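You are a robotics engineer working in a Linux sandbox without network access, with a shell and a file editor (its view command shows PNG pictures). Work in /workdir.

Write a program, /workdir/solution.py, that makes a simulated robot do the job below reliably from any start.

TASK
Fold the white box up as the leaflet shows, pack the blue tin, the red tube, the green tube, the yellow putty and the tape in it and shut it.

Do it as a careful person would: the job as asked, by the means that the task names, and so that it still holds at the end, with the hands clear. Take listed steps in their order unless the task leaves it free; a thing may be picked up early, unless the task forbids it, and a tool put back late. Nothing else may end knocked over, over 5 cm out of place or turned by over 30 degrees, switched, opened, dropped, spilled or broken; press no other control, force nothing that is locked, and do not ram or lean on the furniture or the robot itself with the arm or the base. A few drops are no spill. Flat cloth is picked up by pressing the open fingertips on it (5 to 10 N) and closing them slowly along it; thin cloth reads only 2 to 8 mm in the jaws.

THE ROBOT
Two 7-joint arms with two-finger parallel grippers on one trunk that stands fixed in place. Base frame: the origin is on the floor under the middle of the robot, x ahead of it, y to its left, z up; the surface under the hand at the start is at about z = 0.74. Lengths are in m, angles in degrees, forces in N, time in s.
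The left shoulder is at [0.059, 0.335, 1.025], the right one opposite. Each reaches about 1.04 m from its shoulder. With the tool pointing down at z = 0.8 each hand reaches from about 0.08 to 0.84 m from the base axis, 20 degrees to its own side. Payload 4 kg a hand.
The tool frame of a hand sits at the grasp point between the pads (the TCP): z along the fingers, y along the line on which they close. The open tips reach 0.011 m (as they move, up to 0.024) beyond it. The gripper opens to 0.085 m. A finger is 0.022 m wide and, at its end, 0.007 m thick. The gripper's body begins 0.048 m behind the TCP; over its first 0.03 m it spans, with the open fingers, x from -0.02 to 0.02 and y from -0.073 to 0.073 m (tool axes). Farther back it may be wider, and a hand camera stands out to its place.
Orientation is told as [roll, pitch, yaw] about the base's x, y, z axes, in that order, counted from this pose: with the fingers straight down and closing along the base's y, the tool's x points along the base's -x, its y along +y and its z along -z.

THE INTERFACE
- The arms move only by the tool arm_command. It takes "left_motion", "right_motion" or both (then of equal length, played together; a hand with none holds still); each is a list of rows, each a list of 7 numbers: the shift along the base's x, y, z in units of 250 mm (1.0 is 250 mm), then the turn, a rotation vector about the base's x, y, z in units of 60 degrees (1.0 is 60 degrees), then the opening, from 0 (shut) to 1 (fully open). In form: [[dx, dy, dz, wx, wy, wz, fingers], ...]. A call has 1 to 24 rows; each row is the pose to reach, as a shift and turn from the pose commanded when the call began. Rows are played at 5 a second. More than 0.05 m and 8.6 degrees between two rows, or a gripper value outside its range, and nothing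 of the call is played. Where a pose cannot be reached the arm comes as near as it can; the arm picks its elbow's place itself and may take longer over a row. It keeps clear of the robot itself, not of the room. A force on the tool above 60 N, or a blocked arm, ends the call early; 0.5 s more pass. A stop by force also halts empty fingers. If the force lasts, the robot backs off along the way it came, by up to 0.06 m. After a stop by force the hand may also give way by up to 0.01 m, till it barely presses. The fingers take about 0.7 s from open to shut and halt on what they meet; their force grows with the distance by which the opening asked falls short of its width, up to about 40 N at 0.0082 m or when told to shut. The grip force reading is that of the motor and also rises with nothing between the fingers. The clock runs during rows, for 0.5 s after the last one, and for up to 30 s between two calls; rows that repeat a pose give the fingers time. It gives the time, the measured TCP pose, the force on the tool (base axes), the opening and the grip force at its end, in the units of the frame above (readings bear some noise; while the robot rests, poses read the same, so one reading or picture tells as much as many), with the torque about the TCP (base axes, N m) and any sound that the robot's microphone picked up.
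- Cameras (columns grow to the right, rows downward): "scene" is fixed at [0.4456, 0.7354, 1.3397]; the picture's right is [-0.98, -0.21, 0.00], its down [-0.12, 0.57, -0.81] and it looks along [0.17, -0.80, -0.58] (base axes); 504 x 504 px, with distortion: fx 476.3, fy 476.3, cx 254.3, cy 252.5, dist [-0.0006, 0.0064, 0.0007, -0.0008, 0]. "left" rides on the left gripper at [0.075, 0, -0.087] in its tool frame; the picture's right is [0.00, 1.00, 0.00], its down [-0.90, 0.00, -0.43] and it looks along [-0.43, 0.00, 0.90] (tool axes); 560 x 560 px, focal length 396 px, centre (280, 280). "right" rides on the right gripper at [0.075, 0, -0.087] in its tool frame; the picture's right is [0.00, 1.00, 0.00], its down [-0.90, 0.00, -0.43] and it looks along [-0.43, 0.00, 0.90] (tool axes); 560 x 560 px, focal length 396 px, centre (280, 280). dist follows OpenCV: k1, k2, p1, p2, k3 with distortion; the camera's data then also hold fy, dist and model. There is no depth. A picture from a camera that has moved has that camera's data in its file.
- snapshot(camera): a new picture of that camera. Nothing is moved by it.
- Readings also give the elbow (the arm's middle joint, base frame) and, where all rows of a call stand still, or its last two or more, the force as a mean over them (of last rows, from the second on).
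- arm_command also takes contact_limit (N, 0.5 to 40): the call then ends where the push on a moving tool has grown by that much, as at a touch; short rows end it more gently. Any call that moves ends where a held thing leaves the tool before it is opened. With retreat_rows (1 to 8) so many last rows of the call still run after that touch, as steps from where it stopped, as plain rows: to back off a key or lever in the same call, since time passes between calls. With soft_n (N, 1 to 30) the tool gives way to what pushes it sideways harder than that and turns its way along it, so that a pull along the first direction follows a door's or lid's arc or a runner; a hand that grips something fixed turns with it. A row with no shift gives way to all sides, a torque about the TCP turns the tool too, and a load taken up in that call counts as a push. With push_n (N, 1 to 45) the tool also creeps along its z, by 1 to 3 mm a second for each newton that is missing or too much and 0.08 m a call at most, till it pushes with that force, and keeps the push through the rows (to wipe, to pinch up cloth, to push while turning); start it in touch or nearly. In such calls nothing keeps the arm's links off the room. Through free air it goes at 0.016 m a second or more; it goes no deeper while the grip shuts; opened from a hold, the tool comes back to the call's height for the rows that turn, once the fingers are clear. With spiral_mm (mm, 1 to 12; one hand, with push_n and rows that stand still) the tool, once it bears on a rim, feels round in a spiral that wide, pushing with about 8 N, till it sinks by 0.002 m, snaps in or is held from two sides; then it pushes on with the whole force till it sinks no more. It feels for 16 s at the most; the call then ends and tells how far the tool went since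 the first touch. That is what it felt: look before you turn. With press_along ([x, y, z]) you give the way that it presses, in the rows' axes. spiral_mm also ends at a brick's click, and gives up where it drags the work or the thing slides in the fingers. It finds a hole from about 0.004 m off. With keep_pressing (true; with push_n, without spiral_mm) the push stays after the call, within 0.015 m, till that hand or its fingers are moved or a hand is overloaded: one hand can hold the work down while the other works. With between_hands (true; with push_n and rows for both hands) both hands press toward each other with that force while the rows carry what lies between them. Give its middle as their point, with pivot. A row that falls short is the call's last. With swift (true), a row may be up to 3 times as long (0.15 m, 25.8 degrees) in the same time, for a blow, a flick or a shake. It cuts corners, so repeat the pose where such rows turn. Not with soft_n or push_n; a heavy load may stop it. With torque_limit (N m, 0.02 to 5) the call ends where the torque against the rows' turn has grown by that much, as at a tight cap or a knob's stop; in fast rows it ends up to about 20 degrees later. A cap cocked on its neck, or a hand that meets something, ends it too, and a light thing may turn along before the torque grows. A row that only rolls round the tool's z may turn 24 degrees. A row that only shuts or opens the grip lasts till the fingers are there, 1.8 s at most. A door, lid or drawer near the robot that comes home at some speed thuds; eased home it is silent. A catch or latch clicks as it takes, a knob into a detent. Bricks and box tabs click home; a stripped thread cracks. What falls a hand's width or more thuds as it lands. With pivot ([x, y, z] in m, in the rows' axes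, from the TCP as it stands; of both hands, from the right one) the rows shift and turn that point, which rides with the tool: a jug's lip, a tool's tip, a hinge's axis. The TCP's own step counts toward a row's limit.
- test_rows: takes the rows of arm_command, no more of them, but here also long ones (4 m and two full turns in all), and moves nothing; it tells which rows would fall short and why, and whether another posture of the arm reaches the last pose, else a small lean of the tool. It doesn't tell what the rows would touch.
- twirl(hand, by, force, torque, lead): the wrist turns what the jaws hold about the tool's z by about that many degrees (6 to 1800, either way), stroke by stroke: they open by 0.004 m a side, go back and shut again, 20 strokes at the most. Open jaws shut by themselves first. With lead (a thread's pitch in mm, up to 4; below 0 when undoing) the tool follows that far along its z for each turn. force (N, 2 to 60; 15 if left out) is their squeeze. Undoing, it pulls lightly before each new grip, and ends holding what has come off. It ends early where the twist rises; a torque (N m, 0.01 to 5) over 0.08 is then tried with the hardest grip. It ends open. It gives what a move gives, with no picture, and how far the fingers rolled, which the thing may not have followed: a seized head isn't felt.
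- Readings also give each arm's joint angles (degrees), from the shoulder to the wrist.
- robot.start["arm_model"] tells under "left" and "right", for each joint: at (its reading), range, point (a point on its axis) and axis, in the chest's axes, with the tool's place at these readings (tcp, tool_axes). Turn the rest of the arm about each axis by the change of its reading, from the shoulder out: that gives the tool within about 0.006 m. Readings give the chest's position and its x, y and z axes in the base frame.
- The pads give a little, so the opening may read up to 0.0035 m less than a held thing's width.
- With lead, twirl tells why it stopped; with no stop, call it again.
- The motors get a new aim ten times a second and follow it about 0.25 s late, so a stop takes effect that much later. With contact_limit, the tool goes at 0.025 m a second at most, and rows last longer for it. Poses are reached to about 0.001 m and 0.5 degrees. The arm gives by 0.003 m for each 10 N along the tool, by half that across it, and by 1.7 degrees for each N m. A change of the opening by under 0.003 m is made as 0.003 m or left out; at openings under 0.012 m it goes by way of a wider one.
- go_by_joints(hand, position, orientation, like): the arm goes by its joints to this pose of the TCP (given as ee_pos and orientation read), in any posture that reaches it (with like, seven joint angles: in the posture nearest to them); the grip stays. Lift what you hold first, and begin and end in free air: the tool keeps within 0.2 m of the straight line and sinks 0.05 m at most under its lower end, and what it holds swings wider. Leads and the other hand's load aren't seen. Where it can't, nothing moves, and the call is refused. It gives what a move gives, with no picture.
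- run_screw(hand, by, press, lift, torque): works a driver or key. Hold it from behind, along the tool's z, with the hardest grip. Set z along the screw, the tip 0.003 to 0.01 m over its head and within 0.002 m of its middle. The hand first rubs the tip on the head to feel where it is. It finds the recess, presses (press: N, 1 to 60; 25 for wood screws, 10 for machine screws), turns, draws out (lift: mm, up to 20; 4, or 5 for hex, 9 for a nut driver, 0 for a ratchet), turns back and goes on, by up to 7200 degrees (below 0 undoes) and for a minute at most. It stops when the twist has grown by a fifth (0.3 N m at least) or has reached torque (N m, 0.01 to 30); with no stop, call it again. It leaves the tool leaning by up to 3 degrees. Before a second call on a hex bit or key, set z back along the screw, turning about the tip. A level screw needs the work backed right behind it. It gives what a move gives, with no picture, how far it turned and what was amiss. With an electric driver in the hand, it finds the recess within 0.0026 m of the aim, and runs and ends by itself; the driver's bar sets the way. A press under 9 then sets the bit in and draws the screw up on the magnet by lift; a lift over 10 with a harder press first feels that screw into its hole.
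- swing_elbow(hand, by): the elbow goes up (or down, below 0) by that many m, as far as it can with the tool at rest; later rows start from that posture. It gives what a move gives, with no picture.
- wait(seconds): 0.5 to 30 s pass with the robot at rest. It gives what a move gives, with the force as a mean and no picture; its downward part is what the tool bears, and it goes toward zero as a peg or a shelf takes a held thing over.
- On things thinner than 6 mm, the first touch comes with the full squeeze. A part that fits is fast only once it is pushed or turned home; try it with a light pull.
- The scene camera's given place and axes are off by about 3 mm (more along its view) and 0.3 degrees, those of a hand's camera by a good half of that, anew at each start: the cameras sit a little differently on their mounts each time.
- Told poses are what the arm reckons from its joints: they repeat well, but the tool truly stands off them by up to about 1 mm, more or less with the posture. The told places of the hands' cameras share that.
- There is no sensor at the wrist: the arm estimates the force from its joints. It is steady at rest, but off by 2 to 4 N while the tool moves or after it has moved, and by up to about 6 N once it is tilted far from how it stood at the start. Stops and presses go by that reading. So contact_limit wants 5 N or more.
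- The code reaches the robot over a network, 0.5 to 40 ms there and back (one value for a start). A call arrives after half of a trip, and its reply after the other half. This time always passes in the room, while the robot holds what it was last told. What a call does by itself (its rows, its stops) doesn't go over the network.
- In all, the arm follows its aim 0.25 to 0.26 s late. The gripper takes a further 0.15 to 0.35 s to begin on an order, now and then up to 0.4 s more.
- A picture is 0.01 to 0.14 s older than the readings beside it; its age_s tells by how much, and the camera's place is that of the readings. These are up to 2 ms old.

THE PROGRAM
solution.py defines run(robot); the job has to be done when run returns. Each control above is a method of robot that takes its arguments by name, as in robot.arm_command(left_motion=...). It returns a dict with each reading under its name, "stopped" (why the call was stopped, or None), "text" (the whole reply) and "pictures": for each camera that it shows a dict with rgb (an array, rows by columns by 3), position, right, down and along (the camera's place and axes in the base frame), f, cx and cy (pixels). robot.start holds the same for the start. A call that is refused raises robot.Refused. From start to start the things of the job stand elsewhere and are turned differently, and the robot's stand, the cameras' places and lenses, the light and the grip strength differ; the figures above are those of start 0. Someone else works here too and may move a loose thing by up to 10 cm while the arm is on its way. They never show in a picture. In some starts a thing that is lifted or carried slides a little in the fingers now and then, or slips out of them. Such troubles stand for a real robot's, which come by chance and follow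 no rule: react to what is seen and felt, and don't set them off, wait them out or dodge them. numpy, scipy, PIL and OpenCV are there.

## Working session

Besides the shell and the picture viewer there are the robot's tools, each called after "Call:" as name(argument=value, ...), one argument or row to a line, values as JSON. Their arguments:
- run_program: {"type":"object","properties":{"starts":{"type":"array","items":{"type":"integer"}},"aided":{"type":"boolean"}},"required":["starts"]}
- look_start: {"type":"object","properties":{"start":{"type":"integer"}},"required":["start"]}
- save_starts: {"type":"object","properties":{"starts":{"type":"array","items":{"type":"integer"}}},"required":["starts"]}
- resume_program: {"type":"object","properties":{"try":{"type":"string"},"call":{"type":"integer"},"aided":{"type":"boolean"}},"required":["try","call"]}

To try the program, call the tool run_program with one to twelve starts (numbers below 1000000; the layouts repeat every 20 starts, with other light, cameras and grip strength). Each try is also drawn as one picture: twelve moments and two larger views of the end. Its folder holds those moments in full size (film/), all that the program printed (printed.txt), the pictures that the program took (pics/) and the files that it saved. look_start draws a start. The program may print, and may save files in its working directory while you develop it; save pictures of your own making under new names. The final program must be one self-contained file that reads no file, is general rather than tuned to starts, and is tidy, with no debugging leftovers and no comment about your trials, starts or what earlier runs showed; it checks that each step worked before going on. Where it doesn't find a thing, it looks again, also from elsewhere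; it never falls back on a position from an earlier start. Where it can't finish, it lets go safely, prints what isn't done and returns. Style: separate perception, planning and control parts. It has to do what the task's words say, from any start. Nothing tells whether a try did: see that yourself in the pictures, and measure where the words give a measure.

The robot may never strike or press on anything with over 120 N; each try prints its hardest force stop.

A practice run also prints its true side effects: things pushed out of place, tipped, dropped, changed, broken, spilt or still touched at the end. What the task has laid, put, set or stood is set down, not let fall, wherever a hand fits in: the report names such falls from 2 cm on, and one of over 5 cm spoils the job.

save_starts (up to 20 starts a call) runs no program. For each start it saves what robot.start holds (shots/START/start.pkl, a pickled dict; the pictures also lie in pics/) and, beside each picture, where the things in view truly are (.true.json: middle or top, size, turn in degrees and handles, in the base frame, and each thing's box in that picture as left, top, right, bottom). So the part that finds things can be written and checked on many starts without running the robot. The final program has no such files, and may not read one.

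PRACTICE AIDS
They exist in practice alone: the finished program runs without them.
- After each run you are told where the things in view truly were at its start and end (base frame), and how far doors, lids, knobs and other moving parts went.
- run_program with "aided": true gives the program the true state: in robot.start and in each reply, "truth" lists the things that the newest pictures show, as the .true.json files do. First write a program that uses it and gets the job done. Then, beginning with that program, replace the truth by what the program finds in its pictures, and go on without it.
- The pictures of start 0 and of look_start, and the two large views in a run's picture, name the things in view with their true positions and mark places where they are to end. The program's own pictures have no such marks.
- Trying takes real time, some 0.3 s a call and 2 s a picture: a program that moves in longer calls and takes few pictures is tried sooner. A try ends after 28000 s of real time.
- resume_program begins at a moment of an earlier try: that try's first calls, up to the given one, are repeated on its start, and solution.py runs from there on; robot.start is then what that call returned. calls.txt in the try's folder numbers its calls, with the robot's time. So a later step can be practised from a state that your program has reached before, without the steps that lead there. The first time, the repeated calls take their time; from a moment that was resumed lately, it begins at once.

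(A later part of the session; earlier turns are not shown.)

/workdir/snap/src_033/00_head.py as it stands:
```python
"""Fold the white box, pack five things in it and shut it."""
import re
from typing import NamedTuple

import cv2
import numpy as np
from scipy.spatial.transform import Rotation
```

```bash
cd /workdir; cat src/00_head.py src/10_geometry.py
```

```text
"""Fold the white box, pack five things in it and shut it."""
import copy
import re
from itertools import islice
from typing import NamedTuple

import cv2
import numpy as np
from scipy.optimize import least_squares
from scipy.spatial.distance import cdist
from scipy.spatial.transform import Rotation


# ======================================================================================
# Geometry.  Lengths are in mm and angles in degrees; z is the height over the table.
# ======================================================================================

TABLE_Z = 740.0
CARD = 1.5
HANDS = ('left', 'right')
UP = np.array([0.0, 0.0, 1.0])
FULL_OPENING = 85.0
TIP_REACH = 24.0
WRIST_BACK = 333.5
SIDE = {'left': 1, 'right': -1}


def unit(vector):
    vector = np.asarray(vector, float)
    return vector / np.linalg.norm(vector)


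def turn(axis, angle):
    return cv2.Rodrigues(unit(axis) * np.radians(angle))[0]


def heading(angle):
    return np.array([np.cos(np.radians(angle)), np.sin(np.radians(angle))])


def wrapped(angle, period=360.0):
    return (angle + period / 2) % period - period / 2


class Pose(NamedTuple):
    """A hand: the place of its shut fingertips, its yaw, the way its body leans, its opening."""
    x: float
    y: float
    z: float
    yaw: float = 0.0
    lean_x: float = 0.0
    lean_y: float = 0.0
    opening: float = 0.0

    @property
    def tip(self):
        return np.array(self[:3])

    @property
    def axes(self):
        lean = Rotation.from_rotvec([-self.lean_y, self.lean_x, 0.0], degrees=True).as_matrix()
        return lean @ turn(UP, self.yaw) @ np.diag([-1.0, 1.0, -1.0])

    def at(self, tip):
        return Pose(*tip, *self[3:])

    def shifted(self, shift):
        return self.at(self.tip + shift)

    def raised(self, z):
        return self._replace(z=z)

    def opened(self, opening):
        return self._replace(opening=opening)


def tip_setback(opening):
    """How far the fingertips draw back as the jaws open."""
    return 56.9 - np.sqrt(57.15 ** 2 - (opening / 2 - 5.7) ** 2)


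def finger_points(pose):
    """Points on the edges of both fingers, measured from the pose's tip."""
    section = [(0.0, s) for s in range(0, 40, 2)] + [(4.5, 0.0)] + [(11.5, s) for s in range(6, 40, 2)]
    local = [(x, side * (pose.opening / 2 + y), -s - tip_setback(pose.opening))
             for y, s in section for x in (-11.0, 11.0) for side in (-1, 1)]
    return np.array(local) @ pose.axes.T


def hand_points(pose):
    """Points on the outside of the hand above its fingers, in the room."""
    wide = pose.opening / 2
    section = [(14, 33 + 0.9 * wide, 52), (20, 49 + 0.55 * wide, 75), (20, 63 + 0.2 * wide, 100), (35, 35, 80)]
    local = [(x * a, y * b, -s) for x, y, s in section for a in (-1, 1) for b in (-1, 1)]
    local += [(x, y, -98) for x in (-65, 60, 97) for y in (-25, 0, 25)]
    return np.array(local) @ pose.axes.T + pose.tip


class Panel(NamedTuple):
    """A stiff piece of the blank, in the flat blank's own frame (u across, v toward the lid)."""
    parent: str
    hinge: tuple
    outward: tuple
    outline: list


def _strip(v0, v1, half0, half1=None):
    half1 = half1 or half0
    return [(-half0, v0), (half0, v0), (half1, v1), (-half1, v1)]


def _panels():
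    panels = {
        'base': Panel('', (0, 0), (0, 0), _strip(-75.7, 75.8, 81.2)),
        'front wall': Panel('base', (0, -75.7), (0, -1), _strip(-75.7, -124.1, 82.0)),
        'wall top': Panel('front wall', (0, -124.1), (0, -1), _strip(-124.1, -130.0, 80.0)),
        'inner wall': Panel('wall top', (0, -130.0), (0, -1), _strip(-130.0, -178.0, 78.5, 76.0)),
        'back wall': Panel('base', (0, 75.8), (0, 1), _strip(75.8, 124.3, 82.0)),
        'lid': Panel('back wall', (0, 124.3), (0, 1), _strip(124.3, 266.6, 77.1)),
        'flap': Panel('lid', (0, 266.6), (0, 1), _strip(266.6, 307.0, 71.0, 61.0)),
    }
    for name, s in (('near', 1), ('far', -1)):
        def sided(points):
            return [(s * u, v) for u, v in points]
        panels[name + ' side'] = Panel('base', (s * 81.2, 0), (s, 0), sided(
            [(81.2, -72.7), (130, -72.7), (130, 72.7), (81.2, 72.7)]))
        panels[name + ' front ear'] = Panel(name + ' side', (s * 106, -72.7), (0, -1), sided(
            [(83.5, -72.7), (128, -72.7), (128, -113.7), (118, -132.7), (83.5, -132.7)]))
        panels[name + ' back ear'] = Panel(name + ' side', (s * 106, 72.7), (0, 1), sided(
            [(83.5, 72.7), (128, 72.7), (128, 108), (118, 127), (83.5, 127)]))
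        panels[name + ' wing'] = Panel('lid', (s * 77.1, 195), (s, 0), sided(
            [(77.1, 130), (89, 134), (102, 146), (112, 161), (118, 174), (118, 244), (77.1, 259.5)]))
    return panels


PANELS = _panels()


class Box:
    """Where the box lies and how far each of its creases is folded."""

    def __init__(self, x, y, yaw, folds=None):
        self.x, self.y, self.yaw = x, y, yaw
        self.folds = {name: 0.0 for name in PANELS if name != 'base'} | (folds or {})
        self._frames = {'base': (turn(UP, yaw), np.array([x, y, CARD / 2]))}

    def folded(self, folds):
        return Box(self.x, self.y, self.yaw, self.folds | folds)

    def frame(self, name='base'):
        """Rotation and shift that take a panel's flat (u, v, 0) to its place in the room."""
        if name not in self._frames:
            panel = PANELS[name]
            rotation, shift = self.frame(panel.parent)
            hinge = np.array([*panel.hinge, 0.0])
            fold = turn([panel.outward[1], -panel.outward[0], 0.0], self.folds[name])
            self._frames[name] = rotation @ fold, shift + rotation @ (hinge - fold @ hinge)
        return self._frames[name]

    def point(self, u, v, name='base'):
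        rotation, shift = self.frame(name)
        return rotation @ [u, v, 0.0] + shift

    def outline(self, name):
        rotation, shift = self.frame(name)
        return np.array(PANELS[name].outline) @ rotation[:, :2].T + shift

    def footprint(self, names=PANELS):
        return [self.outline(name)[:, :2] for name in names]

    def way(self, u, v):
        return turn(UP, self.yaw) @ [u, v, 0.0]

    def local(self, point):
        return turn(UP, -self.yaw) @ (np.asarray(point) - [self.x, self.y, 0.0])

    def pose(self, u, v, z, yaw=0.0, lean=(0.0, 0.0), opening=0.0):
        """A hand's pose in the box's frame; at yaw 0 the jaws close along v."""
        x, y, _ = self.point(u, v)
        return Pose(x, y, z, yaw + wrapped(self.yaw - 180), *self.way(*lean)[:2], opening)


def _block(length, width, height):
    return np.array([(x * (length / 2 - a), y * (width / 2 - b), height / 2 + z * (height / 2 - c))
                     for x in (-1, 1) for y in (-1, 1) for z in (-1, 1) for a, b, c in 2.0 - 2.0 * np.eye(3)])


def _ring(diameter, height):
    return np.array([(*heading(angle) * diameter / 2, z) for angle in range(0, 360, 15) for z in (0, height)])


def _tube_colours():
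    """The cap and the upper half of the band of a tube that lies with its cap toward +x."""
    sections = [(43.5, 5.5, 11, 5.5, 360), (17, 10.5, 9.8, 8, 181), (-1, 11, 8.4, 8, 181)]
    return np.array([(x, wide * cos, z + high * sin)
                     for x, wide, z, high, arc in sections for cos, sin in map(heading, range(0, arc, 30))])


class Kind(NamedTuple):
    """A thing to pack: its size, its coloured part, and that colour's offset from the table's."""
    length: float
    width: float
    height: float
    shape: np.ndarray
    yellow: tuple
    red: tuple


THINGS = {
    'blue tin': Kind(74, 50, 18, _block(74, 50, 18), (-3.0, -0.33), (-1.0, -0.05)),
    'red tube': Kind(88, 28, 22, _tube_colours(), (0.1, 3.0), (0.55, 3.0)),
    'green tube': Kind(88, 28, 22, _tube_colours(), (-0.1, 1.0), (-2.0, -0.24)),
    'yellow putty': Kind(44, 32, 17, _block(44, 32, 17), (0.42, 3.0), (-0.05, 0.17)),
    'tape': Kind(46, 46, 18, _ring(46, 18), (-0.45, 0.03), (0.19, 0.75)),
}


class Thing(NamedTuple):
    """Where a thing lies; z is the height of what it rests on."""
    name: str
    x: float
    y: float
    yaw: float
    z: float = 0.0

    @property
    def kind(self):
        return THINGS[self.name]

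    def placed(self, points):
        return points @ turn(UP, self.yaw).T + [self.x, self.y, self.z]

    def footprint(self):
        corners = np.array([(1, 1, 0), (-1, 1, 0), (-1, -1, 0), (1, -1, 0)])
        return self.placed(corners * [self.kind.length / 2, self.kind.width / 2, 0])[:, :2]
```

```bash
cd /workdir; cat src/20_perception.py
```

```text
# ======================================================================================
# Perception
# ======================================================================================

MAP_ORIGIN = np.array([100.0, -760.0])
MAP_SIZE = np.array([880.0, 1520.0])
CARD_YELLOW = -0.18
MOUNT_SPREAD = np.array([2.0, 2.0, 2.0, 0.2, 0.2, 0.2])


def colour_channels(rgb):
    """Yellowness, redness and lightness, as logarithms so that shade cancels out of the first two."""
    red, green, blue = np.moveaxis(np.log(rgb + 6), -1, 0)
    return np.dstack([(red + green) / 2 - blue, red - green, (red + green + blue) / 3])


def table_colour(picture):
    """The table's colour to this camera: that of the yellower of the large bright areas."""
    colours = colour_channels(cv2.blur(picture['rgb'].astype(np.float32), (5, 5))).reshape(-1, 3)
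    colours = colours[colours[:, 2] > np.percentile(colours[:, 2], 90) - 0.7]
    return np.median(colours[np.abs(colours[:, 0] - np.percentile(colours[:, 0], 80)) < 0.06], axis=0)


class View:
    """A picture from a hand with open jaws, and its camera's place in the working frame."""

    def __init__(self, picture, flip, table, camera):
        self.camera = camera
        self.position = np.array(picture['position']) * flip * 1000 - UP * TABLE_Z
        self.axes = np.array([picture[name] for name in ('right', 'down', 'along')]) * flip
        self.lens = np.array([[picture['f'], 0, picture['cx'] - 0.5], [0, picture['f'], picture['cy'] - 0.5], [0, 0, 1]])
        rgb = cv2.GaussianBlur(picture['rgb'].astype(np.float32), (0, 0), 0.9)
        self.colour = (colour_channels(rgb) - table).astype(np.float32)
        warm = rgb[..., :2].mean(axis=2) + 6
        self.white = ((rgb[..., 2] + 6 - warm * np.exp(-table[0])) / np.exp(table[2])).astype(np.float32)
        row, column = np.indices(rgb.shape[:2])
        x, y = (column - picture['cx']) / picture['f'], (row - picture['cy']) / picture['f']
        fingers = (y > 0.11) & (np.abs(x) > 0.31 + 0.5 * np.maximum(y - 0.32, 0)) | (y > 0.6)
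        self.clear = (~fingers).astype(np.float32)

    def remounted(self, error):
        """The view with the camera shifted (mm) and turned (degrees) in its own axes."""
        view = copy.copy(self)
        view.position = self.position + error[:3] @ self.axes
        view.axes = cv2.Rodrigues(np.radians(error[3:]))[0] @ self.axes
        return view

    def mirrored(self):
        view = copy.copy(self)
        view.position, view.axes = self.position * [1, -1, 1], self.axes * [1, -1, 1]
        return view

    def pixels(self, points):
        rays = (points - self.position) @ (self.lens @ self.axes).T
        return rays[..., :2] / rays[..., 2:]

    def shadow(self, points):
        """The places on the table that the points hide."""
        return self.position[:2] + (points - self.position)[:, :2] * (
            self.position[2] / (self.position[2] - points[:, 2:]))

    def from_above(self, cell):
        """Maps of the table's plane (columns along x, rows along y): colour, and what was in sight."""
        plane = np.array([[cell, 0, 0], [0, cell, 0], [*MAP_ORIGIN, 0] - self.position]).T
        size = tuple(int(n) for n in MAP_SIZE / cell)
        colour, clear = (cv2.warpPerspective(image, self.lens @ self.axes @ plane, size,
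                                             flags=cv2.WARP_INVERSE_MAP | cv2.INTER_LINEAR)
                         for image in (self.colour, self.clear))
        return *np.moveaxis(colour, -1, 0), clear > 0.99


def sample(image, pixels):
    pixels = pixels.astype(np.float32)
    flat = pixels.reshape(len(pixels), -1, 2)
    return cv2.remap(image, flat[..., 0], flat[..., 1], cv2.INTER_LINEAR).reshape(pixels.shape[:-1])


def drawn(polygons, shape):
    """A mask of the polygons."""
    mask = np.zeros(shape, np.uint8)
    for polygon in polygons:
        cv2.fillPoly(mask, [np.round(np.asarray(polygon) * 16).astype(np.int32)], 1, shift=4)
    return mask


def distances(mask):
    return cv2.distanceTransform((mask == 0).astype(np.uint8), cv2.DIST_L2, 5)


def grown(mask, radius):
    return distances(mask) <= radius


def mapped(polygons):
    """A map of polygons on the table."""
    return drawn([polygon - MAP_ORIGIN for polygon in polygons], MAP_SIZE[::-1].astype(int))


# ---- the table

def bare_table(view, cell):
    yellow, red, light, seen = view.from_above(cell)
    return seen & (np.abs(yellow) < 0.09) & (np.abs(red) < 0.06) & (light > -0.65)


def table_edge(views):
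    """The x at which the dark floor gives way to the table, or None."""
    votes = 0
    for view in views:
        _, _, light, seen = view.from_above(1)
        floor, table = seen & (light < -0.65), bare_table(view, 1)
        votes = votes + (floor[:, :-8] & table[:, 8:]).sum(axis=0)
    if votes.max() < 80:
        return None
    peak = np.argmax(votes)
    around = np.arange(max(peak - 10, 0), peak + 11)
    return MAP_ORIGIN[0] + 4 + np.average(around, weights=votes[around])


def taken_ground(views, box, things):
    """A map of all that is not known to be table, leaving out the box and the things."""
    free = np.any([bare_table(view, 1) for view in views], axis=0)
    free |= grown(mapped(box.footprint()), 8) | grown(mapped([thing.footprint() for thing in things]), 16)
    return cv2.morphologyEx((~free).astype(np.uint8), cv2.MORPH_OPEN, np.ones((7, 7)))


# ---- the box

def rough_box(views, box, yaws):
    """The place and yaw at which the box's outline best covers what is white."""
    cell, half = 4, 85
    whites = []
    for view in views:
        yellow, _, light, seen = view.from_above(cell)
        card = np.clip(2 * yellow / CARD_YELLOW - 1, -1, 1)
        whites.append(np.where(light > -0.65, card, -1) * seen.astype(np.float32))
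    best = (-np.inf, box)
    for yaw in yaws:
        turned, score = Box(box.x, box.y, yaw, box.folds), 0
        for view, white in zip(views, whites):
            inside = drawn([(view.shadow(turned.outline(name)) - [box.x, box.y]) / cell + half for name in PANELS],
                           (2 * half + 1, 2 * half + 1))
            pattern = 2 * inside.astype(np.float32) - grown(inside, 6)
            score = score + cv2.filter2D(white, -1, pattern, borderType=cv2.BORDER_CONSTANT)
        _, top, _, where = cv2.minMaxLoc(score)
        if top > best[0]:
            best = (top, Box(*MAP_ORIGIN + cell * np.array(where), yaw, box.folds))
    return best[1]


def _rim_points():
    """For each panel, points along its outline (u, v, 0), the outline's direction and the way out."""
    rims = {}
    for name, panel in PANELS.items():
        corners = np.array([(*corner, 0.0) for corner in panel.outline])
        rows = []
        for a, b in zip(corners, np.roll(corners, -1, axis=0)):
            along = unit(b - a)
            out = np.cross(along, UP) * np.sign(np.cross(along, UP) @ (a - corners.mean(axis=0)))
            count = int(np.linalg.norm(b - a) / 6)
            rows += [(a + (b - a) * k / count, along, out) for k in range(1, count)]
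        rims[name] = np.array(rows)
    return rims


RIMS = _rim_points()


def rim(box, view, names=PANELS):
    """The rim points of the panels, on the face that is turned to the camera, with their directions."""
    parts = []
    for name in names:
        rotation, shift = box.frame(name)
        part = RIMS[name] @ rotation.T
        part[:, 0] += shift + rotation[:, 2] * np.sign((view.position - shift) @ rotation[:, 2]) * CARD / 2
        parts.append(part)
    return np.moveaxis(np.concatenate(parts), 1, 0)


def rim_pixels(box, view, names=PANELS):
    """The rim points in the picture, with the directions along the rim and out of the panel."""
    points, along, out = rim(box, view, names)
    pixels = view.pixels(points)
    along = view.pixels(points + along) - pixels
    along /= np.linalg.norm(along, axis=1, keepdims=True)
    across = along[:, ::-1] * [1, -1]
    return pixels, along, across * np.sign(np.sum(across * (view.pixels(points + out) - pixels), axis=1))[:, None]


def outline_matches(box, view, reach):
    """Rim points on the box's silhouette, and where within reach the white really ends."""
    pixels, along, out = rim_pixels(box, view)
    covered = drawn([view.pixels(box.outline(name)) for name in PANELS], view.white.shape).astype(np.float32)
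    probe = pixels[:, None] + out[:, None] * np.array([-4.0, 3.5, 7.0, -reach - 3.0, reach + 3.0])[:, None]
    cover = sample(covered, probe)
    chosen = np.flatnonzero((cover[:, 0] > 0.5) & (cover[:, 1:3].max(axis=1) < 0.5)
                            & (sample(view.clear, probe).min(axis=1) > 0.99))
    if not len(chosen):
        return chosen, np.zeros((0, 2)), np.zeros((0, 2)), np.zeros(0, bool)
    offsets = np.arange(-reach - 2, reach + 2.25, 0.25)
    lines = pixels[chosen, None] + out[chosen, None] * offsets[:, None]
    profile = np.mean([sample(view.white, lines + along[chosen, None] * side) for side in range(-3, 4)], axis=0)
    fall = profile[:, :-16] - profile[:, 16:]
    peak = fall.max(axis=1, keepdims=True)
    near = (np.abs(offsets[8:-8] - offsets[8:-8][fall.argmax(axis=1), None]) < 3) * np.maximum(fall - 0.6 * peak, 1e-9)
    offset = (near * offsets[8:-8]).sum(axis=1) / near.sum(axis=1)
    return chosen, pixels[chosen] + out[chosen] * offset[:, None], out[chosen], peak[:, 0] > 0.04


def fit_box(views, box, loose=(), cameras=()):
    """Fits the box's place, its loose folds and the mounts of the named cameras to the silhouettes.

    Gives the box, the mounts' errors and the share of the silhouette that was found in its place.
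    """
    start = np.array([box.x, box.y, box.yaw, *(box.folds[name] for name in loose), *np.zeros(6 * len(cameras))])
    spread = np.array([1e3] * 3 + [5.0] * len(loose) + list(MOUNT_SPREAD) * len(cameras))

    def unpacked(values):
        errors = dict(zip(cameras, values[3 + len(loose):].reshape(-1, 6)))
        return (Box(*values[:3], box.folds | dict(zip(loose, values[3:]))), errors,
                [view.remounted(errors[view.camera]) if errors else view for view in views])

    def misses(values, matches):
        trial, _, seen = unpacked(values)
        return np.concatenate([np.sum((view.pixels(rim(trial, view)[0][chosen]) - ends) * out, axis=1)[found]
                               for view, (chosen, ends, out, found) in zip(seen, matches)])

    values = start
    for reach in (10, 5, 3):
        trial, _, seen = unpacked(values)
        matches = [outline_matches(trial, view, reach) for view in seen]
        values = least_squares(lambda v: np.r_[misses(v, matches), (v - start) / spread], values, loss='cauchy',
                               f_scale=reach / 3, x_scale='jac', max_nfev=8).x
    share = np.sum(np.abs(misses(values, matches)) < 2) / max(sum(len(match[0]) for match in matches), 100)
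    return *unpacked(values)[:2], share


# ---- the things

DIRECTIONS = np.array([heading(angle) for angle in range(0, 360, 10)]).T


def blobs(view, kind):
    """Of each whole patch of the thing's colour and of about its size, its reach in all directions."""
    yellow, red, light, seen = view.from_above(1)
    match = seen & (light > -2.0) & (yellow > kind.yellow[0]) & (yellow < kind.yellow[1])
    match &= (red > kind.red[0]) & (red < kind.red[1])
    match = cv2.morphologyEx(match.astype(np.uint8), cv2.MORPH_OPEN, np.ones((3, 3)))
    count, labels = cv2.connectedComponents(grown(match, 9).astype(np.uint8))
    hidden = grown(~seen, 3)
    rows, columns = np.nonzero(match)
    for label in range(1, count):
        own = labels[rows, columns] == label
        if own.sum() > 200 and not hidden[rows[own], columns[own]].any():
            yield ((np.c_[columns[own], rows[own]] + MAP_ORIGIN) @ DIRECTIONS).max(axis=0) + 0.5


def find_thing(views, name, z=0.0):
    """The thing, resting at height z, that best explains a patch of its colour, or None."""
    best = (None, 1.4)
    for view in views:
        for reach in blobs(view, THINGS[name]):
            def misses(values):
                thing = Thing(name, *values, z)
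                excess = (view.shadow(thing.placed(thing.kind.shape)) @ DIRECTIONS).max(axis=0) - reach
                return excess - np.clip(excess.mean(), -0.5, 1.5)

            middle = np.array([*DIRECTIONS @ reach * 2 / len(reach), 0.0])
            middle = view.position + (middle - view.position) * (1 - (z + 10) / view.position[2])
            yaws = sorted(range(0, 360, 20), key=lambda yaw: np.std(np.add(*misses([*middle[:2], yaw]).reshape(2, -1))))
            for yaw in yaws[:4]:
                fit = least_squares(misses, [*middle[:2], yaw], max_nfev=12)
                misfit = np.sqrt(np.mean(fit.fun ** 2))
                if misfit < best[1]:
                    best = (Thing(name, *fit.x, z), misfit)
    return best[0]
```

```bash
cd /workdir; cat src/30_planning.py
```

```text
# ======================================================================================
# Planning
# ======================================================================================

def fold_path(box, name, place, hand, depth, first, last, floor=1.5, end=None, scoop=False):
    """Poses in which the fingers push a panel round its crease, from one angle to another.

    place is a point (u, v) on the crease, and end the outermost panel that goes along.  The
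    fingers' leading corner runs depth inside the free edge; while that edge is low they
    rise from the floor with it.  With scoop, the pad of the outer finger does the pushing.
    """
    panel = PANELS[name]
    rotation, _ = box.frame(panel.parent)
    hinge, outward, onward = box.point(*place, panel.parent), rotation @ [*panel.outward, 0.0], rotation @ UP
    plane = np.array([outward, onward])
    edge = max((box.outline(end or name) - hinge) @ plane.T, key=np.linalg.norm)
    length = np.linalg.norm(edge)
    points = finger_points(hand)
    if scoop:
        points = points[points @ hand.axes[:, 1] * (hand.axes[:, 1] @ outward) > 0]
    tips = points[points @ hand.axes[:, 2] > -tip_setback(hand.opening) - 0.1]
    lying = onward[2] > 0.5
    corner = (tips[np.argmin(tips @ outward)] if lying else tips.mean(axis=0)) @ plane.T @ plane
    poses = []
    for angle in steps(first, last, 350 / length):
        cos, sin = heading(angle)
        along, ahead = outward * cos + onward * sin, onward * cos - outward * sin
        on_panel = (points - corner) @ along <= depth - 2
        lead = ((points - corner) @ ahead)[on_panel].max() + CARD / 2
        tip = hinge + along * (length - depth) - ahead * lead - corner
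        risen = 0.7 * max(length * sin - edge[1], 0.0) if lying and floor > 0 and angle < 60 else 0.0
        low = floor + risen - tip[2] - points[:, 2].min()
        poses.append(hand.at(tip + hand.axes[:, 2] * max(low, 0.0) / hand.axes[2, 2]))
    return poses


def outside(box, name, pose, margin=6.0):
    """The pose moved away from the panel, so that the fingers can sink past its edge."""
    panel = PANELS[name]
    rotation, _ = box.frame(panel.parent)
    away = rotation @ [*panel.outward, 0.0]
    if name.endswith('ear'):
        away = -rotation @ UP
    away = unit(away * [1, 1, 0])
    overlap = (box.outline(name) @ away).max() - ((finger_points(pose) + pose.tip) @ away).min()
    return pose.shifted(away * max(overlap + margin, 0.0))


def tip_path(box, name, grip, hand, angles):
    """Poses in which a leaning finger lifts the near side's edge (at v = grip) round a flap's crease."""
    panel = PANELS[name]
    hinge = box.point(*panel.hinge)
    axis = np.cross(UP, box.way(*panel.outward))
    edge = box.point(130.0, grip)
    poses = []
    for angle in angles:
        tilt = turn(axis, angle)
        touch = hinge + tilt @ (edge - hinge)
        inward = hand.axes[:, 0] * -np.sign(hand.axes[:, 0] @ box.way(1, 0))
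        poses.append(hand.at(touch - inward * 11.0 + hand.axes[:, 2] * 20.0))
    return poses


def pad_at(pose, side, point):
    """The pose moved so that the pad's tip of the finger on that side is at the point."""
    across = pose.axes[:, 1] * np.sign(pose.axes[:, 1] @ side)
    return pose.at(point - across * pose.opening / 2 + pose.axes[:, 2] * tip_setback(pose.opening))


def inner_wall_point(box, front, bend, depth, u=0.0):
    """A point on the inner wall's outer face, with the front wall up and the rest bent over."""
    top = np.interp(bend, (20, 45, 95, 155, 180), (2, 10, 18, 20, 50))
    box = box.folded({'front wall': front, 'wall top': top, 'inner wall': bend - top})
    return box.point(u, -178 + depth, 'inner wall') - box.frame('inner wall')[0] @ UP * CARD / 2


def roll_path(box, stations, depth):
    """The outer finger rolls the front wall's top over.  Stations: front, bend, lean, opening."""
    return [pad_at(box.pose(0, 0, 0, 180, (0, lean), opening), box.way(0, -1),
                   inner_wall_point(box, front, bend, depth))
            for front, bend, lean, opening in between(stations)]


def tuck_path(box, stations, depth):
    """The outer finger backs the front wall while the other one presses the inner wall down."""
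    poses = []
    for front, bend, lean in between(stations):
        pose = box.pose(0, 0, 0, 180, (-22, lean))
        point = inner_wall_point(box, front, bend, depth, -42)
        inward = pose.axes[:, 1] * np.sign(pose.axes[:, 1] @ box.way(0, 1))
        wall = [box.folded({'front wall': front}).point(-42, v, 'front wall') for v in (-95, -124)]
        opening = max((point - spot) @ inward for spot in wall) + CARD / 2
        poses.append(pad_at(pose.opened(opening), inward, point))
    return poses


def against(box, name, u, v, hand):
    """The hand's pose with its fingers against the panel's outer face, their tips over (u, v)."""
    rotation, _ = box.frame(name)
    along, inward = rotation @ [*PANELS[name].outward, 0.0], rotation @ UP
    spot = box.point(u, v, name)
    points = finger_points(hand)
    on_panel = points @ along <= ((box.outline(name) - spot) @ along).max()
    return hand.at(spot - inward * ((points[on_panel] @ inward).max() + CARD / 2))


def astride_hinge(box, lid, opening=62.0):
    """The open hand with one pad behind the back wall and the other fingertip on the lid."""
    slope = heading(90 - lid)
    drop = 13.0
    reach = np.sqrt(opening ** 2 - (drop * slope[0]) ** 2) - drop * slope[1]
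    lean = np.degrees(np.arctan2(drop + reach * slope[1], reach * slope[0]))
    behind = box.folded({'back wall': 90}).point(0, 124.3 - drop + CARD / 2, 'back wall') + box.way(0, CARD / 2)
    return pad_at(box.pose(0, 0, 0, -180, (0, lean), opening), box.way(0, 1), behind)


def on_flap(box, lid, flap, reach):
    """The shut fingers with their leading edge on the flap's outer face."""
    box = box.folded({'back wall': 90, 'lid': lid, 'flap': flap})
    hand = box.pose(0, 0, 0, 270, (0, -22))
    leading = hand.axes[:, 0] * np.sign(hand.axes[:, 0] @ box.way(0, 1)) * 11.0
    return hand.at(box.point(0, 266.6 + reach, 'flap') - box.frame('flap')[0] @ UP * CARD / 2 - leading)


def between(stations, size=8.0):
    """The rows of a table with rows put in between, so that no value jumps by more than size."""
    rows = [np.array(stations[0], float)]
    for station in stations[1:]:
        count = int(np.ceil(np.abs(station - rows[-1]).max() / size))
        rows += list(np.linspace(rows[-1], station, count + 1)[1:])
    return rows


def steps(first, last, size=8.0):
    return np.linspace(first, last, int(np.ceil(abs(last - first) / size)) + 1)


# ---- reach

def stretch(hand, pose):
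    """The distance from the shoulder to the wrist."""
    return np.linalg.norm(pose.tip - pose.axes[:, 2] * WRIST_BACK - [59, 335 * SIDE[hand], 285])


def in_reach(hand, pose):
    return 270 < stretch(hand, pose) < 712 and abs(pose.yaw - 130 * SIDE[hand]) <= 135


def reaching(hand, pose):
    """The pose, leaning toward the shoulder as far as it must to be in reach."""
    toward = unit([59 - pose.x, 335 * SIDE[hand] - pose.y]) * 2
    for _ in range(25):
        if stretch(hand, pose) > 700:
            pose = pose._replace(lean_x=pose.lean_x + toward[0], lean_y=pose.lean_y + toward[1])
    return pose


# ---- picking and placing

class Grip(NamedTuple):
    """How a hand holds a thing: its turn against the thing, and its lean in the thing's frame."""
    hand: str
    turn: float
    lean: tuple = (0, 0)

    def width(self, thing):
        if 'tube' in thing.name:
            return 21.0
        return thing.kind.length if self.turn % 180 == 90 else thing.kind.width

    def pose(self, thing, gap=0.0):
        """The hand at the thing, with so much gap on either side of it."""
        width, middle = self.width(thing), 130 * SIDE[self.hand]
        x, y, _ = thing.placed(np.array([16.0 if 'tube' in thing.name else 0.0, 0, 0]))
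        lean = turn(UP, thing.yaw)[:2, :2] @ self.lean
        pose = Pose(x, y, 0, middle + wrapped(thing.yaw + self.turn - middle), *lean, width)
        low = finger_points(pose.opened(width - 3))[:, 2].min()
        return pose.raised(thing.z + 4 - low).opened(min(width + 2 * gap, FULL_OPENING))


class Carry(NamedTuple):
    """A way to take a thing to its goal; gap is the room between each open jaw and the thing."""
    thing: Thing
    goal: Thing
    grip: Grip
    gap: float


def grips(thing, turns, leaning):
    """For each hand and turn, the most upright grip that reaches the thing."""
    leans = [(along, across) for along in (0, 9, -9, 18, -18, 28, -28) for across in (0, 7, -7)] if leaning else [(0, 0)]
    for hand in HANDS:
        for spin in turns:
            options = (Grip(hand, spin, tuple(turn(UP, spin)[:2, :2] @ lean)) for lean in leans)
            yield from islice((grip for grip in options if in_reach(hand, grip.pose(thing).shifted(UP * 30))), 1)


def box_points(box):
    return np.vstack([RIMS[name][:, 0] @ box.frame(name)[0].T + box.frame(name)[1] for name in PANELS])


def room_for(pose, room, box):
    """Whether the fingers keep off whatever lies around, and the hand off the box."""
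    fingers = finger_points(pose) + pose.tip
    return (sample(room, fingers[fingers[:, 2] < 26, :2] - MAP_ORIGIN).min() > 2
            and cdist(hand_points(pose), box_points(box)).min() > 10)


def plan_carry(thing, goals, turns, leaning, room, box):
    """A way to the first of the goals that can be reached, or None."""
    ways_round = [thing._replace(yaw=yaw) for yaw in (0, 30, -30, 60, -60, 90)] if thing.name == 'tape' else [thing]
    options = []
    for start in ways_round:
        for grip in grips(start, turns, leaning):
            options += [(start, grip, gap) for gap in (12, 8, 5) if room_for(grip.pose(start, gap), room, box)][:1]
    options.sort(key=lambda option: (np.hypot(*option[1].lean) // 4, option[2] < 8, -SIDE[option[1].hand] * thing.y,
                                     abs(option[1].pose(option[0]).yaw - 160 * SIDE[option[1].hand])))
    for goal in goals if options else ():
        for start, grip, gap in options:
            if in_reach(grip.hand, grip.pose(goal).shifted(UP * 60)):
                return Carry(start, goal, grip, gap)
    return None


def carry_path(carry, box):
    """Poses that take the thing low over the table, round behind the raised lid, and over the box's walls."""
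    start, end = carry.grip.pose(carry.thing), carry.grip.pose(carry.goal)
    corners = [start.tip, end.tip]
    first, last = box.local(start.tip), box.local(end.tip)
    if box.folds['back wall'] > 10 and first[1] > 130 > last[1]:
        corners[1:1] = [box.point(-150, first[1]), box.point(-150, last[1])]
    places = np.array(between([corner[:2] for corner in corners], 20))
    load = carry.thing.placed(np.mgrid[-1:1:5j, -1:1:3j, 0:0:1j].reshape(3, -1).T
                              * [carry.thing.kind.length / 2, carry.thing.kind.width / 2, 0])
    load = (load - start.tip) @ start.axes
    walls = box_points(box)
    poses = [Pose(*place, start.z, *rest, start.opening)
             for place, rest in zip(places, np.linspace(start[3:6], end[3:6], len(places)))]
    rises = []
    for pose in poses:
        points = np.vstack([load @ pose.axes.T + pose.tip, finger_points(pose)[::8] + pose.tip, hand_points(pose)])
        over = cdist(points[:, :2], walls[:, :2]) < 22
        rises.append(np.max((walls[:, 2] + 9 - points[:, 2:])[over], initial=30.0))
    return [pose.shifted(UP * max(rises[max(k - 1, 0):k + 2])) for k, pose in enumerate(poses)]


def work_zone(box, flat, tray):
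    """A map of the table that the box and the fingers will pass over."""
    way = [Box(*(np.array([box.x, box.y, box.yaw]) + share * np.array(
        [flat.x - box.x, flat.y - box.y, wrapped(flat.yaw - box.yaw)]))) for share in np.linspace(0, 1, 12)]
    scoops = [np.array([stand.point(u, v)[:2] for u, v in _strip(0, end, 25)]) for stand, end in ((flat, -235), (tray, 365))]
    return (grown(mapped([polygon for stage in way for polygon in stage.footprint()]), 10)
            | grown(mapped(flat.footprint() + tray.footprint(['base', 'lid', 'far wing', 'flap']) + scoops), 32)
            ).astype(np.uint8)


def parking_places(thing, room, zone, edge):
    """Free places for the thing within easy reach, the nearest first."""
    radius = np.hypot(thing.kind.length, thing.kind.width) / 2
    spots = np.array([(x, y) for x in np.arange(edge + 70, 780, 12) for y in np.arange(-560, 561, 12)])
    free = (sample(room, spots - MAP_ORIGIN) > radius + 16) & (np.hypot(spots[:, 0] - 59, abs(spots[:, 1]) - 335) < 670)
    spots = sorted(spots[free], key=lambda spot: np.hypot(spot[0] - thing.x, spot[1] - thing.y))
    period = {'red tube': 360, 'green tube': 360, 'tape': None}.get(thing.name, 180)
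    yaw = thing.yaw - np.clip(wrapped(thing.yaw, period), -120, 120) if period else 0.0
    places = (Thing(thing.name, x, y, yaw) for x, y in spots)
    return (place for place in places if not lies_in(place, zone, 6))


def lies_in(thing, zone, margin=0.0):
    spots = np.mgrid[-1:1:9j, -1:1:5j, 0:0:1j].reshape(3, -1).T
    size = np.array([thing.kind.length, thing.kind.width, 0]) / 2 + margin
    return sample(zone, thing.placed(spots * size)[:, :2] - MAP_ORIGIN).any()


def lies_in_box(thing, box):
    """Whether the thing lies inside the walls, out of the way of the lid's wings and flap."""
    corners = np.array([box.local([*corner, 0]) for corner in thing.footprint()])
    if thing.name == 'tape':
        corners = box.local([thing.x, thing.y, 0]) + 23 * np.array([(1, 1, 0), (-1, -1, 0)])
    return np.abs(corners[:, 0]).max() < 76 and -66 < corners[:, 1].min() and corners[:, 1].max() < 78
```

```bash
cd /workdir; cat src/40_control.py src/50_job.py
```

```text
# ======================================================================================
# Control
# ======================================================================================

FAST, STEADY, SLOW = 40.0, 12.0, 5.0
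ARM_STIFFNESS = 2.7


class Trouble(Exception):
    """A step did not work."""


class Arms:
    """Moves the hands.  With mirror set, left and right are swapped for all callers."""

    def __init__(self, robot):
        self.robot = robot
        self.reply = robot.start
        self.flip = np.ones(3)
        self.heard = ''
        self.carrying = False
        self.aim = {hand: self.measured(hand) for hand in HANDS}

    def mirror(self):
        self.flip = self.flip * [1, -1, 1]
        self.aim = {hand: Pose(p.x, -p.y, p.z, -p.yaw, p.lean_x, -p.lean_y, p.opening)
                    for hand, p in zip(HANDS, (self.aim['right'], self.aim['left']))}

    def real(self, hand):
        return hand if self.flip[1] > 0 else HANDS[1 - HANDS.index(hand)]

    def _reading(self, hand, name):
        return np.array(self.reply[f'{self.real(hand)}_{name}'])

    def force(self, hand):
        return self._reading(hand, 'contact_force') * self.flip

    def width(self, hand):
        return float(self._reading(hand, 'width')) * 1000

    def measured(self, hand):
        spin = Rotation.from_euler('xyz', self._reading(hand, 'orientation'), degrees=True).as_matrix()
        spin = spin * np.outer(self.flip, self.flip)
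        back = spin[:, 2]
        lean = back[:2] / max(np.hypot(*back[:2]), 1e-9) * np.degrees(np.arccos(min(back[2], 1.0)))
        level = Rotation.from_rotvec([lean[1], -lean[0], 0.0], degrees=True).as_matrix() @ spin
        middle = 125 if hand == 'left' else -125
        yaw = middle + wrapped(np.degrees(np.arctan2(level[1, 0], level[0, 0])) - middle)
        tip = self._reading(hand, 'ee_pos') * self.flip * 1000 - UP * TABLE_Z - back * TIP_REACH
        return Pose(*tip, yaw, *lean, min(self.width(hand), FULL_OPENING))

    def _row(self, hand, pose):
        start = self.aim[hand]
        shift = pose.tip - start.tip - (pose.axes - start.axes)[:, 2] * TIP_REACH
        spin = Rotation.from_matrix(pose.axes @ start.axes.T).as_rotvec(degrees=True)
        return [float(value) for value in (*shift * self.flip / 250, *spin * self.flip * self.flip[1] / 60,
                                           np.clip(pose.opening / FULL_OPENING, 0, 1))]

    def _rows(self, paths, speed):
        """Cuts the hands' paths into rows that are played together."""
        rows, now = [], dict(self.aim)
        for k in range(max(map(len, paths.values()))):
            goal = {hand: path[min(k, len(path) - 1)] for hand, path in paths.items()}
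            steps = {hand: np.subtract(goal[hand], now[hand]) for hand in goal}
            count = max(max(np.linalg.norm(s[:3]) / speed, np.linalg.norm(s[3:6]) / min(8.0, speed / 2), 1)
                        for s in steps.values())
            count = int(np.ceil(count - 1e-6))
            rows += [{hand: Pose(*(now[hand] + steps[hand] * i / count)) for hand in goal}
                     for i in range(1, count + 1)]
            now.update(goal)
        return rows

    def move(self, speed=FAST, **paths):
        """Takes the named hands through their poses, at so many mm a row."""
        paths = {hand: [path] if isinstance(path, Pose) else path for hand, path in paths.items()}
        rows = self._rows(paths, speed)
        while rows:
            count = int(np.ceil(len(rows) / np.ceil(len(rows) / 24)))
            resting = dict(self.aim)
            halted = self._play(rows[:count])
            if halted is None:
                rows = rows[count:]
            else:
                rest = [resting | row for row in rows[halted:]]
                rows = self._rows({hand: [row[hand] for row in rest] for hand in HANDS}, speed)

    def feel(self, hand, pose, limit):
        """Moves a hand gently to the pose, or as far as it can before it pushes with that force."""
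        self._play(self._rows({hand: [pose]}, SLOW), contact_limit=limit)
        return np.linalg.norm(self.aim[hand].tip - pose.tip)

    def _play(self, rows, **options):
        """One call.  Gives the row to go on from if card merely slid off the fingers."""
        motions = {self.real(hand) + '_motion': [self._row(hand, row[hand]) for row in rows]
                   for hand in rows[0]}
        self.reply = self.robot.arm_command(**motions, **options)
        self.heard += self.reply['text']
        self.aim.update(rows[-1])
        why = self.reply['stopped']
        if why or 'out of reach' in self.reply['text']:
            for hand in HANDS if why else rows[0]:
                self.aim[hand] = self.measured(hand).opened(self.aim[hand].opening)
            row = re.search(r'row (\d+).*held thing left', why or '')
            if row and not self.carrying:
                return min(int(row.group(1)), len(rows)) - 1
            if row or not (why and options):
                raise Trouble(why or 'a pose is out of reach')
        return None

    def jaws(self, hand, opening):
        self.move(**{hand: [self.aim[hand].opened(opening)] * 3})

    def raise_elbow(self, hand):
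        self.reply = self.robot.swing_elbow(hand=self.real(hand), by=0.15)

    def wait(self, seconds):
        self.reply = self.robot.wait(seconds=seconds)

    def press(self, hand, pose, force, surface=CARD):
        """Sets the fingertips on the surface under the pose and pushes with about that force."""
        touch = pose.raised(surface - finger_points(pose)[:, 2].min())
        self.move(STEADY, **{hand: touch.shifted(UP * 4)})
        free = self.force(hand)[2]
        self.move(3.0, **{hand: touch.shifted(-UP * force / ARM_STIFFNESS)})
        missing = force - (self.force(hand)[2] - free)
        if abs(missing) > 0.25 * force:
            self.move(3.0, **{hand: self.aim[hand].shifted(-UP * np.clip(missing / ARM_STIFFNESS, -5, 5))})


class Eyes:
    """Takes pictures with the hand cameras, whose colours and mounts it gets to know."""

    def __init__(self, arms):
        self.arms = arms
        self.table = {}
        self.mounts = {camera: np.zeros(6) for camera in HANDS}

    def view(self, hand):
        camera = self.arms.real(hand)
        picture = self.arms.robot.snapshot(camera=camera)['pictures'][camera]
        if camera not in self.table:
            self.table[camera] = table_colour(picture)
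        return View(picture, self.arms.flip, self.table[camera], camera).remounted(self.mounts[camera])

    def views(self):
        return [self.view(hand) for hand in HANDS]


# ======================================================================================
# The job.  It is written for a lid that lies to the robot's right; else it is mirrored.
# ======================================================================================

OVER, OVER_LID, LOOKING = 75.0, 170.0, 260.0
HOLD_FORCE = 24.0
AWAY = {'left': 180.0, 'right': -180.0}
OTHER = {'left': 'right', 'right': 'left'}
STATIONS = [(470, 260, 330, 0, -12), (440, 260, 300, 180, 0), (470, 430, 330, 0, -12), (440, 430, 300, 180, 0),
            (540, 130, 300, 0, -20), (440, 130, 300, 180, 0)]
SLOTS = {'blue tin': (18, -35), 'red tube': (22, 17), 'green tube': (22, 55), 'tape': (-47, -21), 'yellow putty': (-49, 34)}
PACKING_TURNS = {'blue tin': (90, 270), 'red tube': (180,), 'green tube': (180,)}


class Job:
    """What is known of the table, and the moves that the steps are made of."""

    def __init__(self, robot):
        self.arms = Arms(robot)
        self.eyes = Eyes(self.arms)
        self.box = None
        self.edge = None
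        self.ground = None
        self.zone = None
        self.things = {}
        self.views = []

    @property
    def flat_stand(self):
        return Box(self.edge + 92, 15, 180)

    @property
    def tray_stand(self):
        return Box(self.edge + 108, 85, 180)

    # ---- small moves

    def lift(self, z=OVER, hands=HANDS):
        aim = self.arms.aim
        low = [hand for hand in hands if aim[hand].z < z - 1]
        if low:
            self.arms.move(STEADY, **{hand: aim[hand].raised(min(z, max(aim[hand].z, OVER))) for hand in low})
        if low and z > OVER:
            self.arms.move(**{hand: reaching(hand, aim[hand].raised(z)) for hand in low})

    def hover(self, z=OVER, **poses):
        """Up to height z, then across to over the poses."""
        self.lift(min(z, OVER_LID), list(poses))
        self.arms.move(**{hand: reaching(hand, pose.raised(z)) for hand, pose in poses.items()})

    def lean_over_edge(self, hand, pose, z):
        """Leans a hand toward the robot in stages, with the elbow kept up and so away from the trunk."""
        for share in (0.3, 0.7, 1.0):
            self.hover(z, **{hand: pose._replace(lean_x=pose.lean_x * share)})
            self.arms.raise_elbow(hand)

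    def hold(self, hand, u, v, lean):
        pose = self.box.pose(u, v, 0, AWAY[hand], lean)
        self.hover(**{hand: pose})
        self.arms.press(hand, pose, HOLD_FORCE)

    # ---- looking

    def views_from(self, x, y, z, yaw, lean):
        self.hover(z, **{hand: Pose(x, y * SIDE[hand], z, yaw * SIDE[hand], lean, 0, FULL_OPENING) for hand in HANDS})
        return self.eyes.views()

    def views_of_box(self):
        box = self.box
        self.hover(LOOKING, left=box.pose(-25, -75, 0, 180, (0, 0), FULL_OPENING),
                   right=box.pose(25, 185, 0, -180, (10, 0), FULL_OPENING))
        for hand in HANDS:
            self.arms.raise_elbow(hand)
        return self.eyes.views()

    def survey(self):
        """Finds the table's edge, the blank, the things and the free ground, and the cameras' errors."""
        views = []
        for count, station in enumerate(STATIONS, 1):
            views += self.views_from(*station)
            if count < 2:
                continue
            self.box, _, share = fit_box(views, rough_box(views, Box(500, 0, 0), range(0, 360, 5)))
            if share > 0.4 and table_edge(views[2::4] + views[3::4]) and all(find_thing(views, name) for name in THINGS):
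                break
        else:
            raise Trouble('the blank, the edge of the table or one of the things is not to be seen')
        if abs(wrapped(self.box.yaw)) < 90:
            self.arms.mirror()
            self.box = Box(self.box.x, -self.box.y, 180 - self.box.yaw)
            views = [view.mirrored() for view in views]
        views += self.views_of_box()
        self.box, self.eyes.mounts, _ = fit_box(views, self.box, cameras=HANDS)
        views = [view.remounted(self.eyes.mounts[view.camera]) for view in views]
        self.edge = table_edge([view for view in views if view.axes[1, 0] < 0])
        self.things = {name: find_thing(views, name) for name in THINGS}
        self.ground = taken_ground(views, self.box, self.things.values())

    def look(self):
        """Finds the box and its folds anew, and any loose thing that is in sight."""
        self.views = self.views_of_box()
        box = rough_box(self.views, self.box, self.box.yaw + np.arange(-24, 25, 4))
        self.box, _, share = fit_box(self.views, box)
        if share < 0.4:
            raise Trouble('the box is not to be seen')
        for name in THINGS:
            self.things[name] = find_thing(self.views, name) or self.things[name]

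    def search(self, name):
        for station in STATIONS:
            thing = find_thing(self.views_from(*station), name)
            if thing:
                self.things[name] = thing
                return
        raise Trouble(f'the {name} is not to be seen')

    # ---- picking and placing

    def room_round(self, name):
        """A map of the distance from anything but the thing itself."""
        return distances(self.ground | mapped([thing.footprint() for thing in self.things.values() if thing.name != name]))

    def parking_plan(self, name):
        thing, room = self.things[name], self.room_round(name)
        turns = (0, 90, 180, 270) if name == 'yellow putty' else (0, 180)
        return plan_carry(thing, parking_places(thing, room, self.zone, self.edge), turns, True, room, self.box)

    def packing_plan(self, name):
        thing = self.things[name]
        x, y, _ = self.box.point(*SLOTS[name])
        goals = [Thing(name, x, y, self.box.yaw - 180 + spin, CARD) for spin in ((0,) if 'tube' in name else (0, 180))]
        hand_yaws = {'blue tin': 90}.get(name, 180)
        return plan_carry(thing, goals, PACKING_TURNS.get(name, (0, 180)), False, self.room_round(name), self.box)
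```

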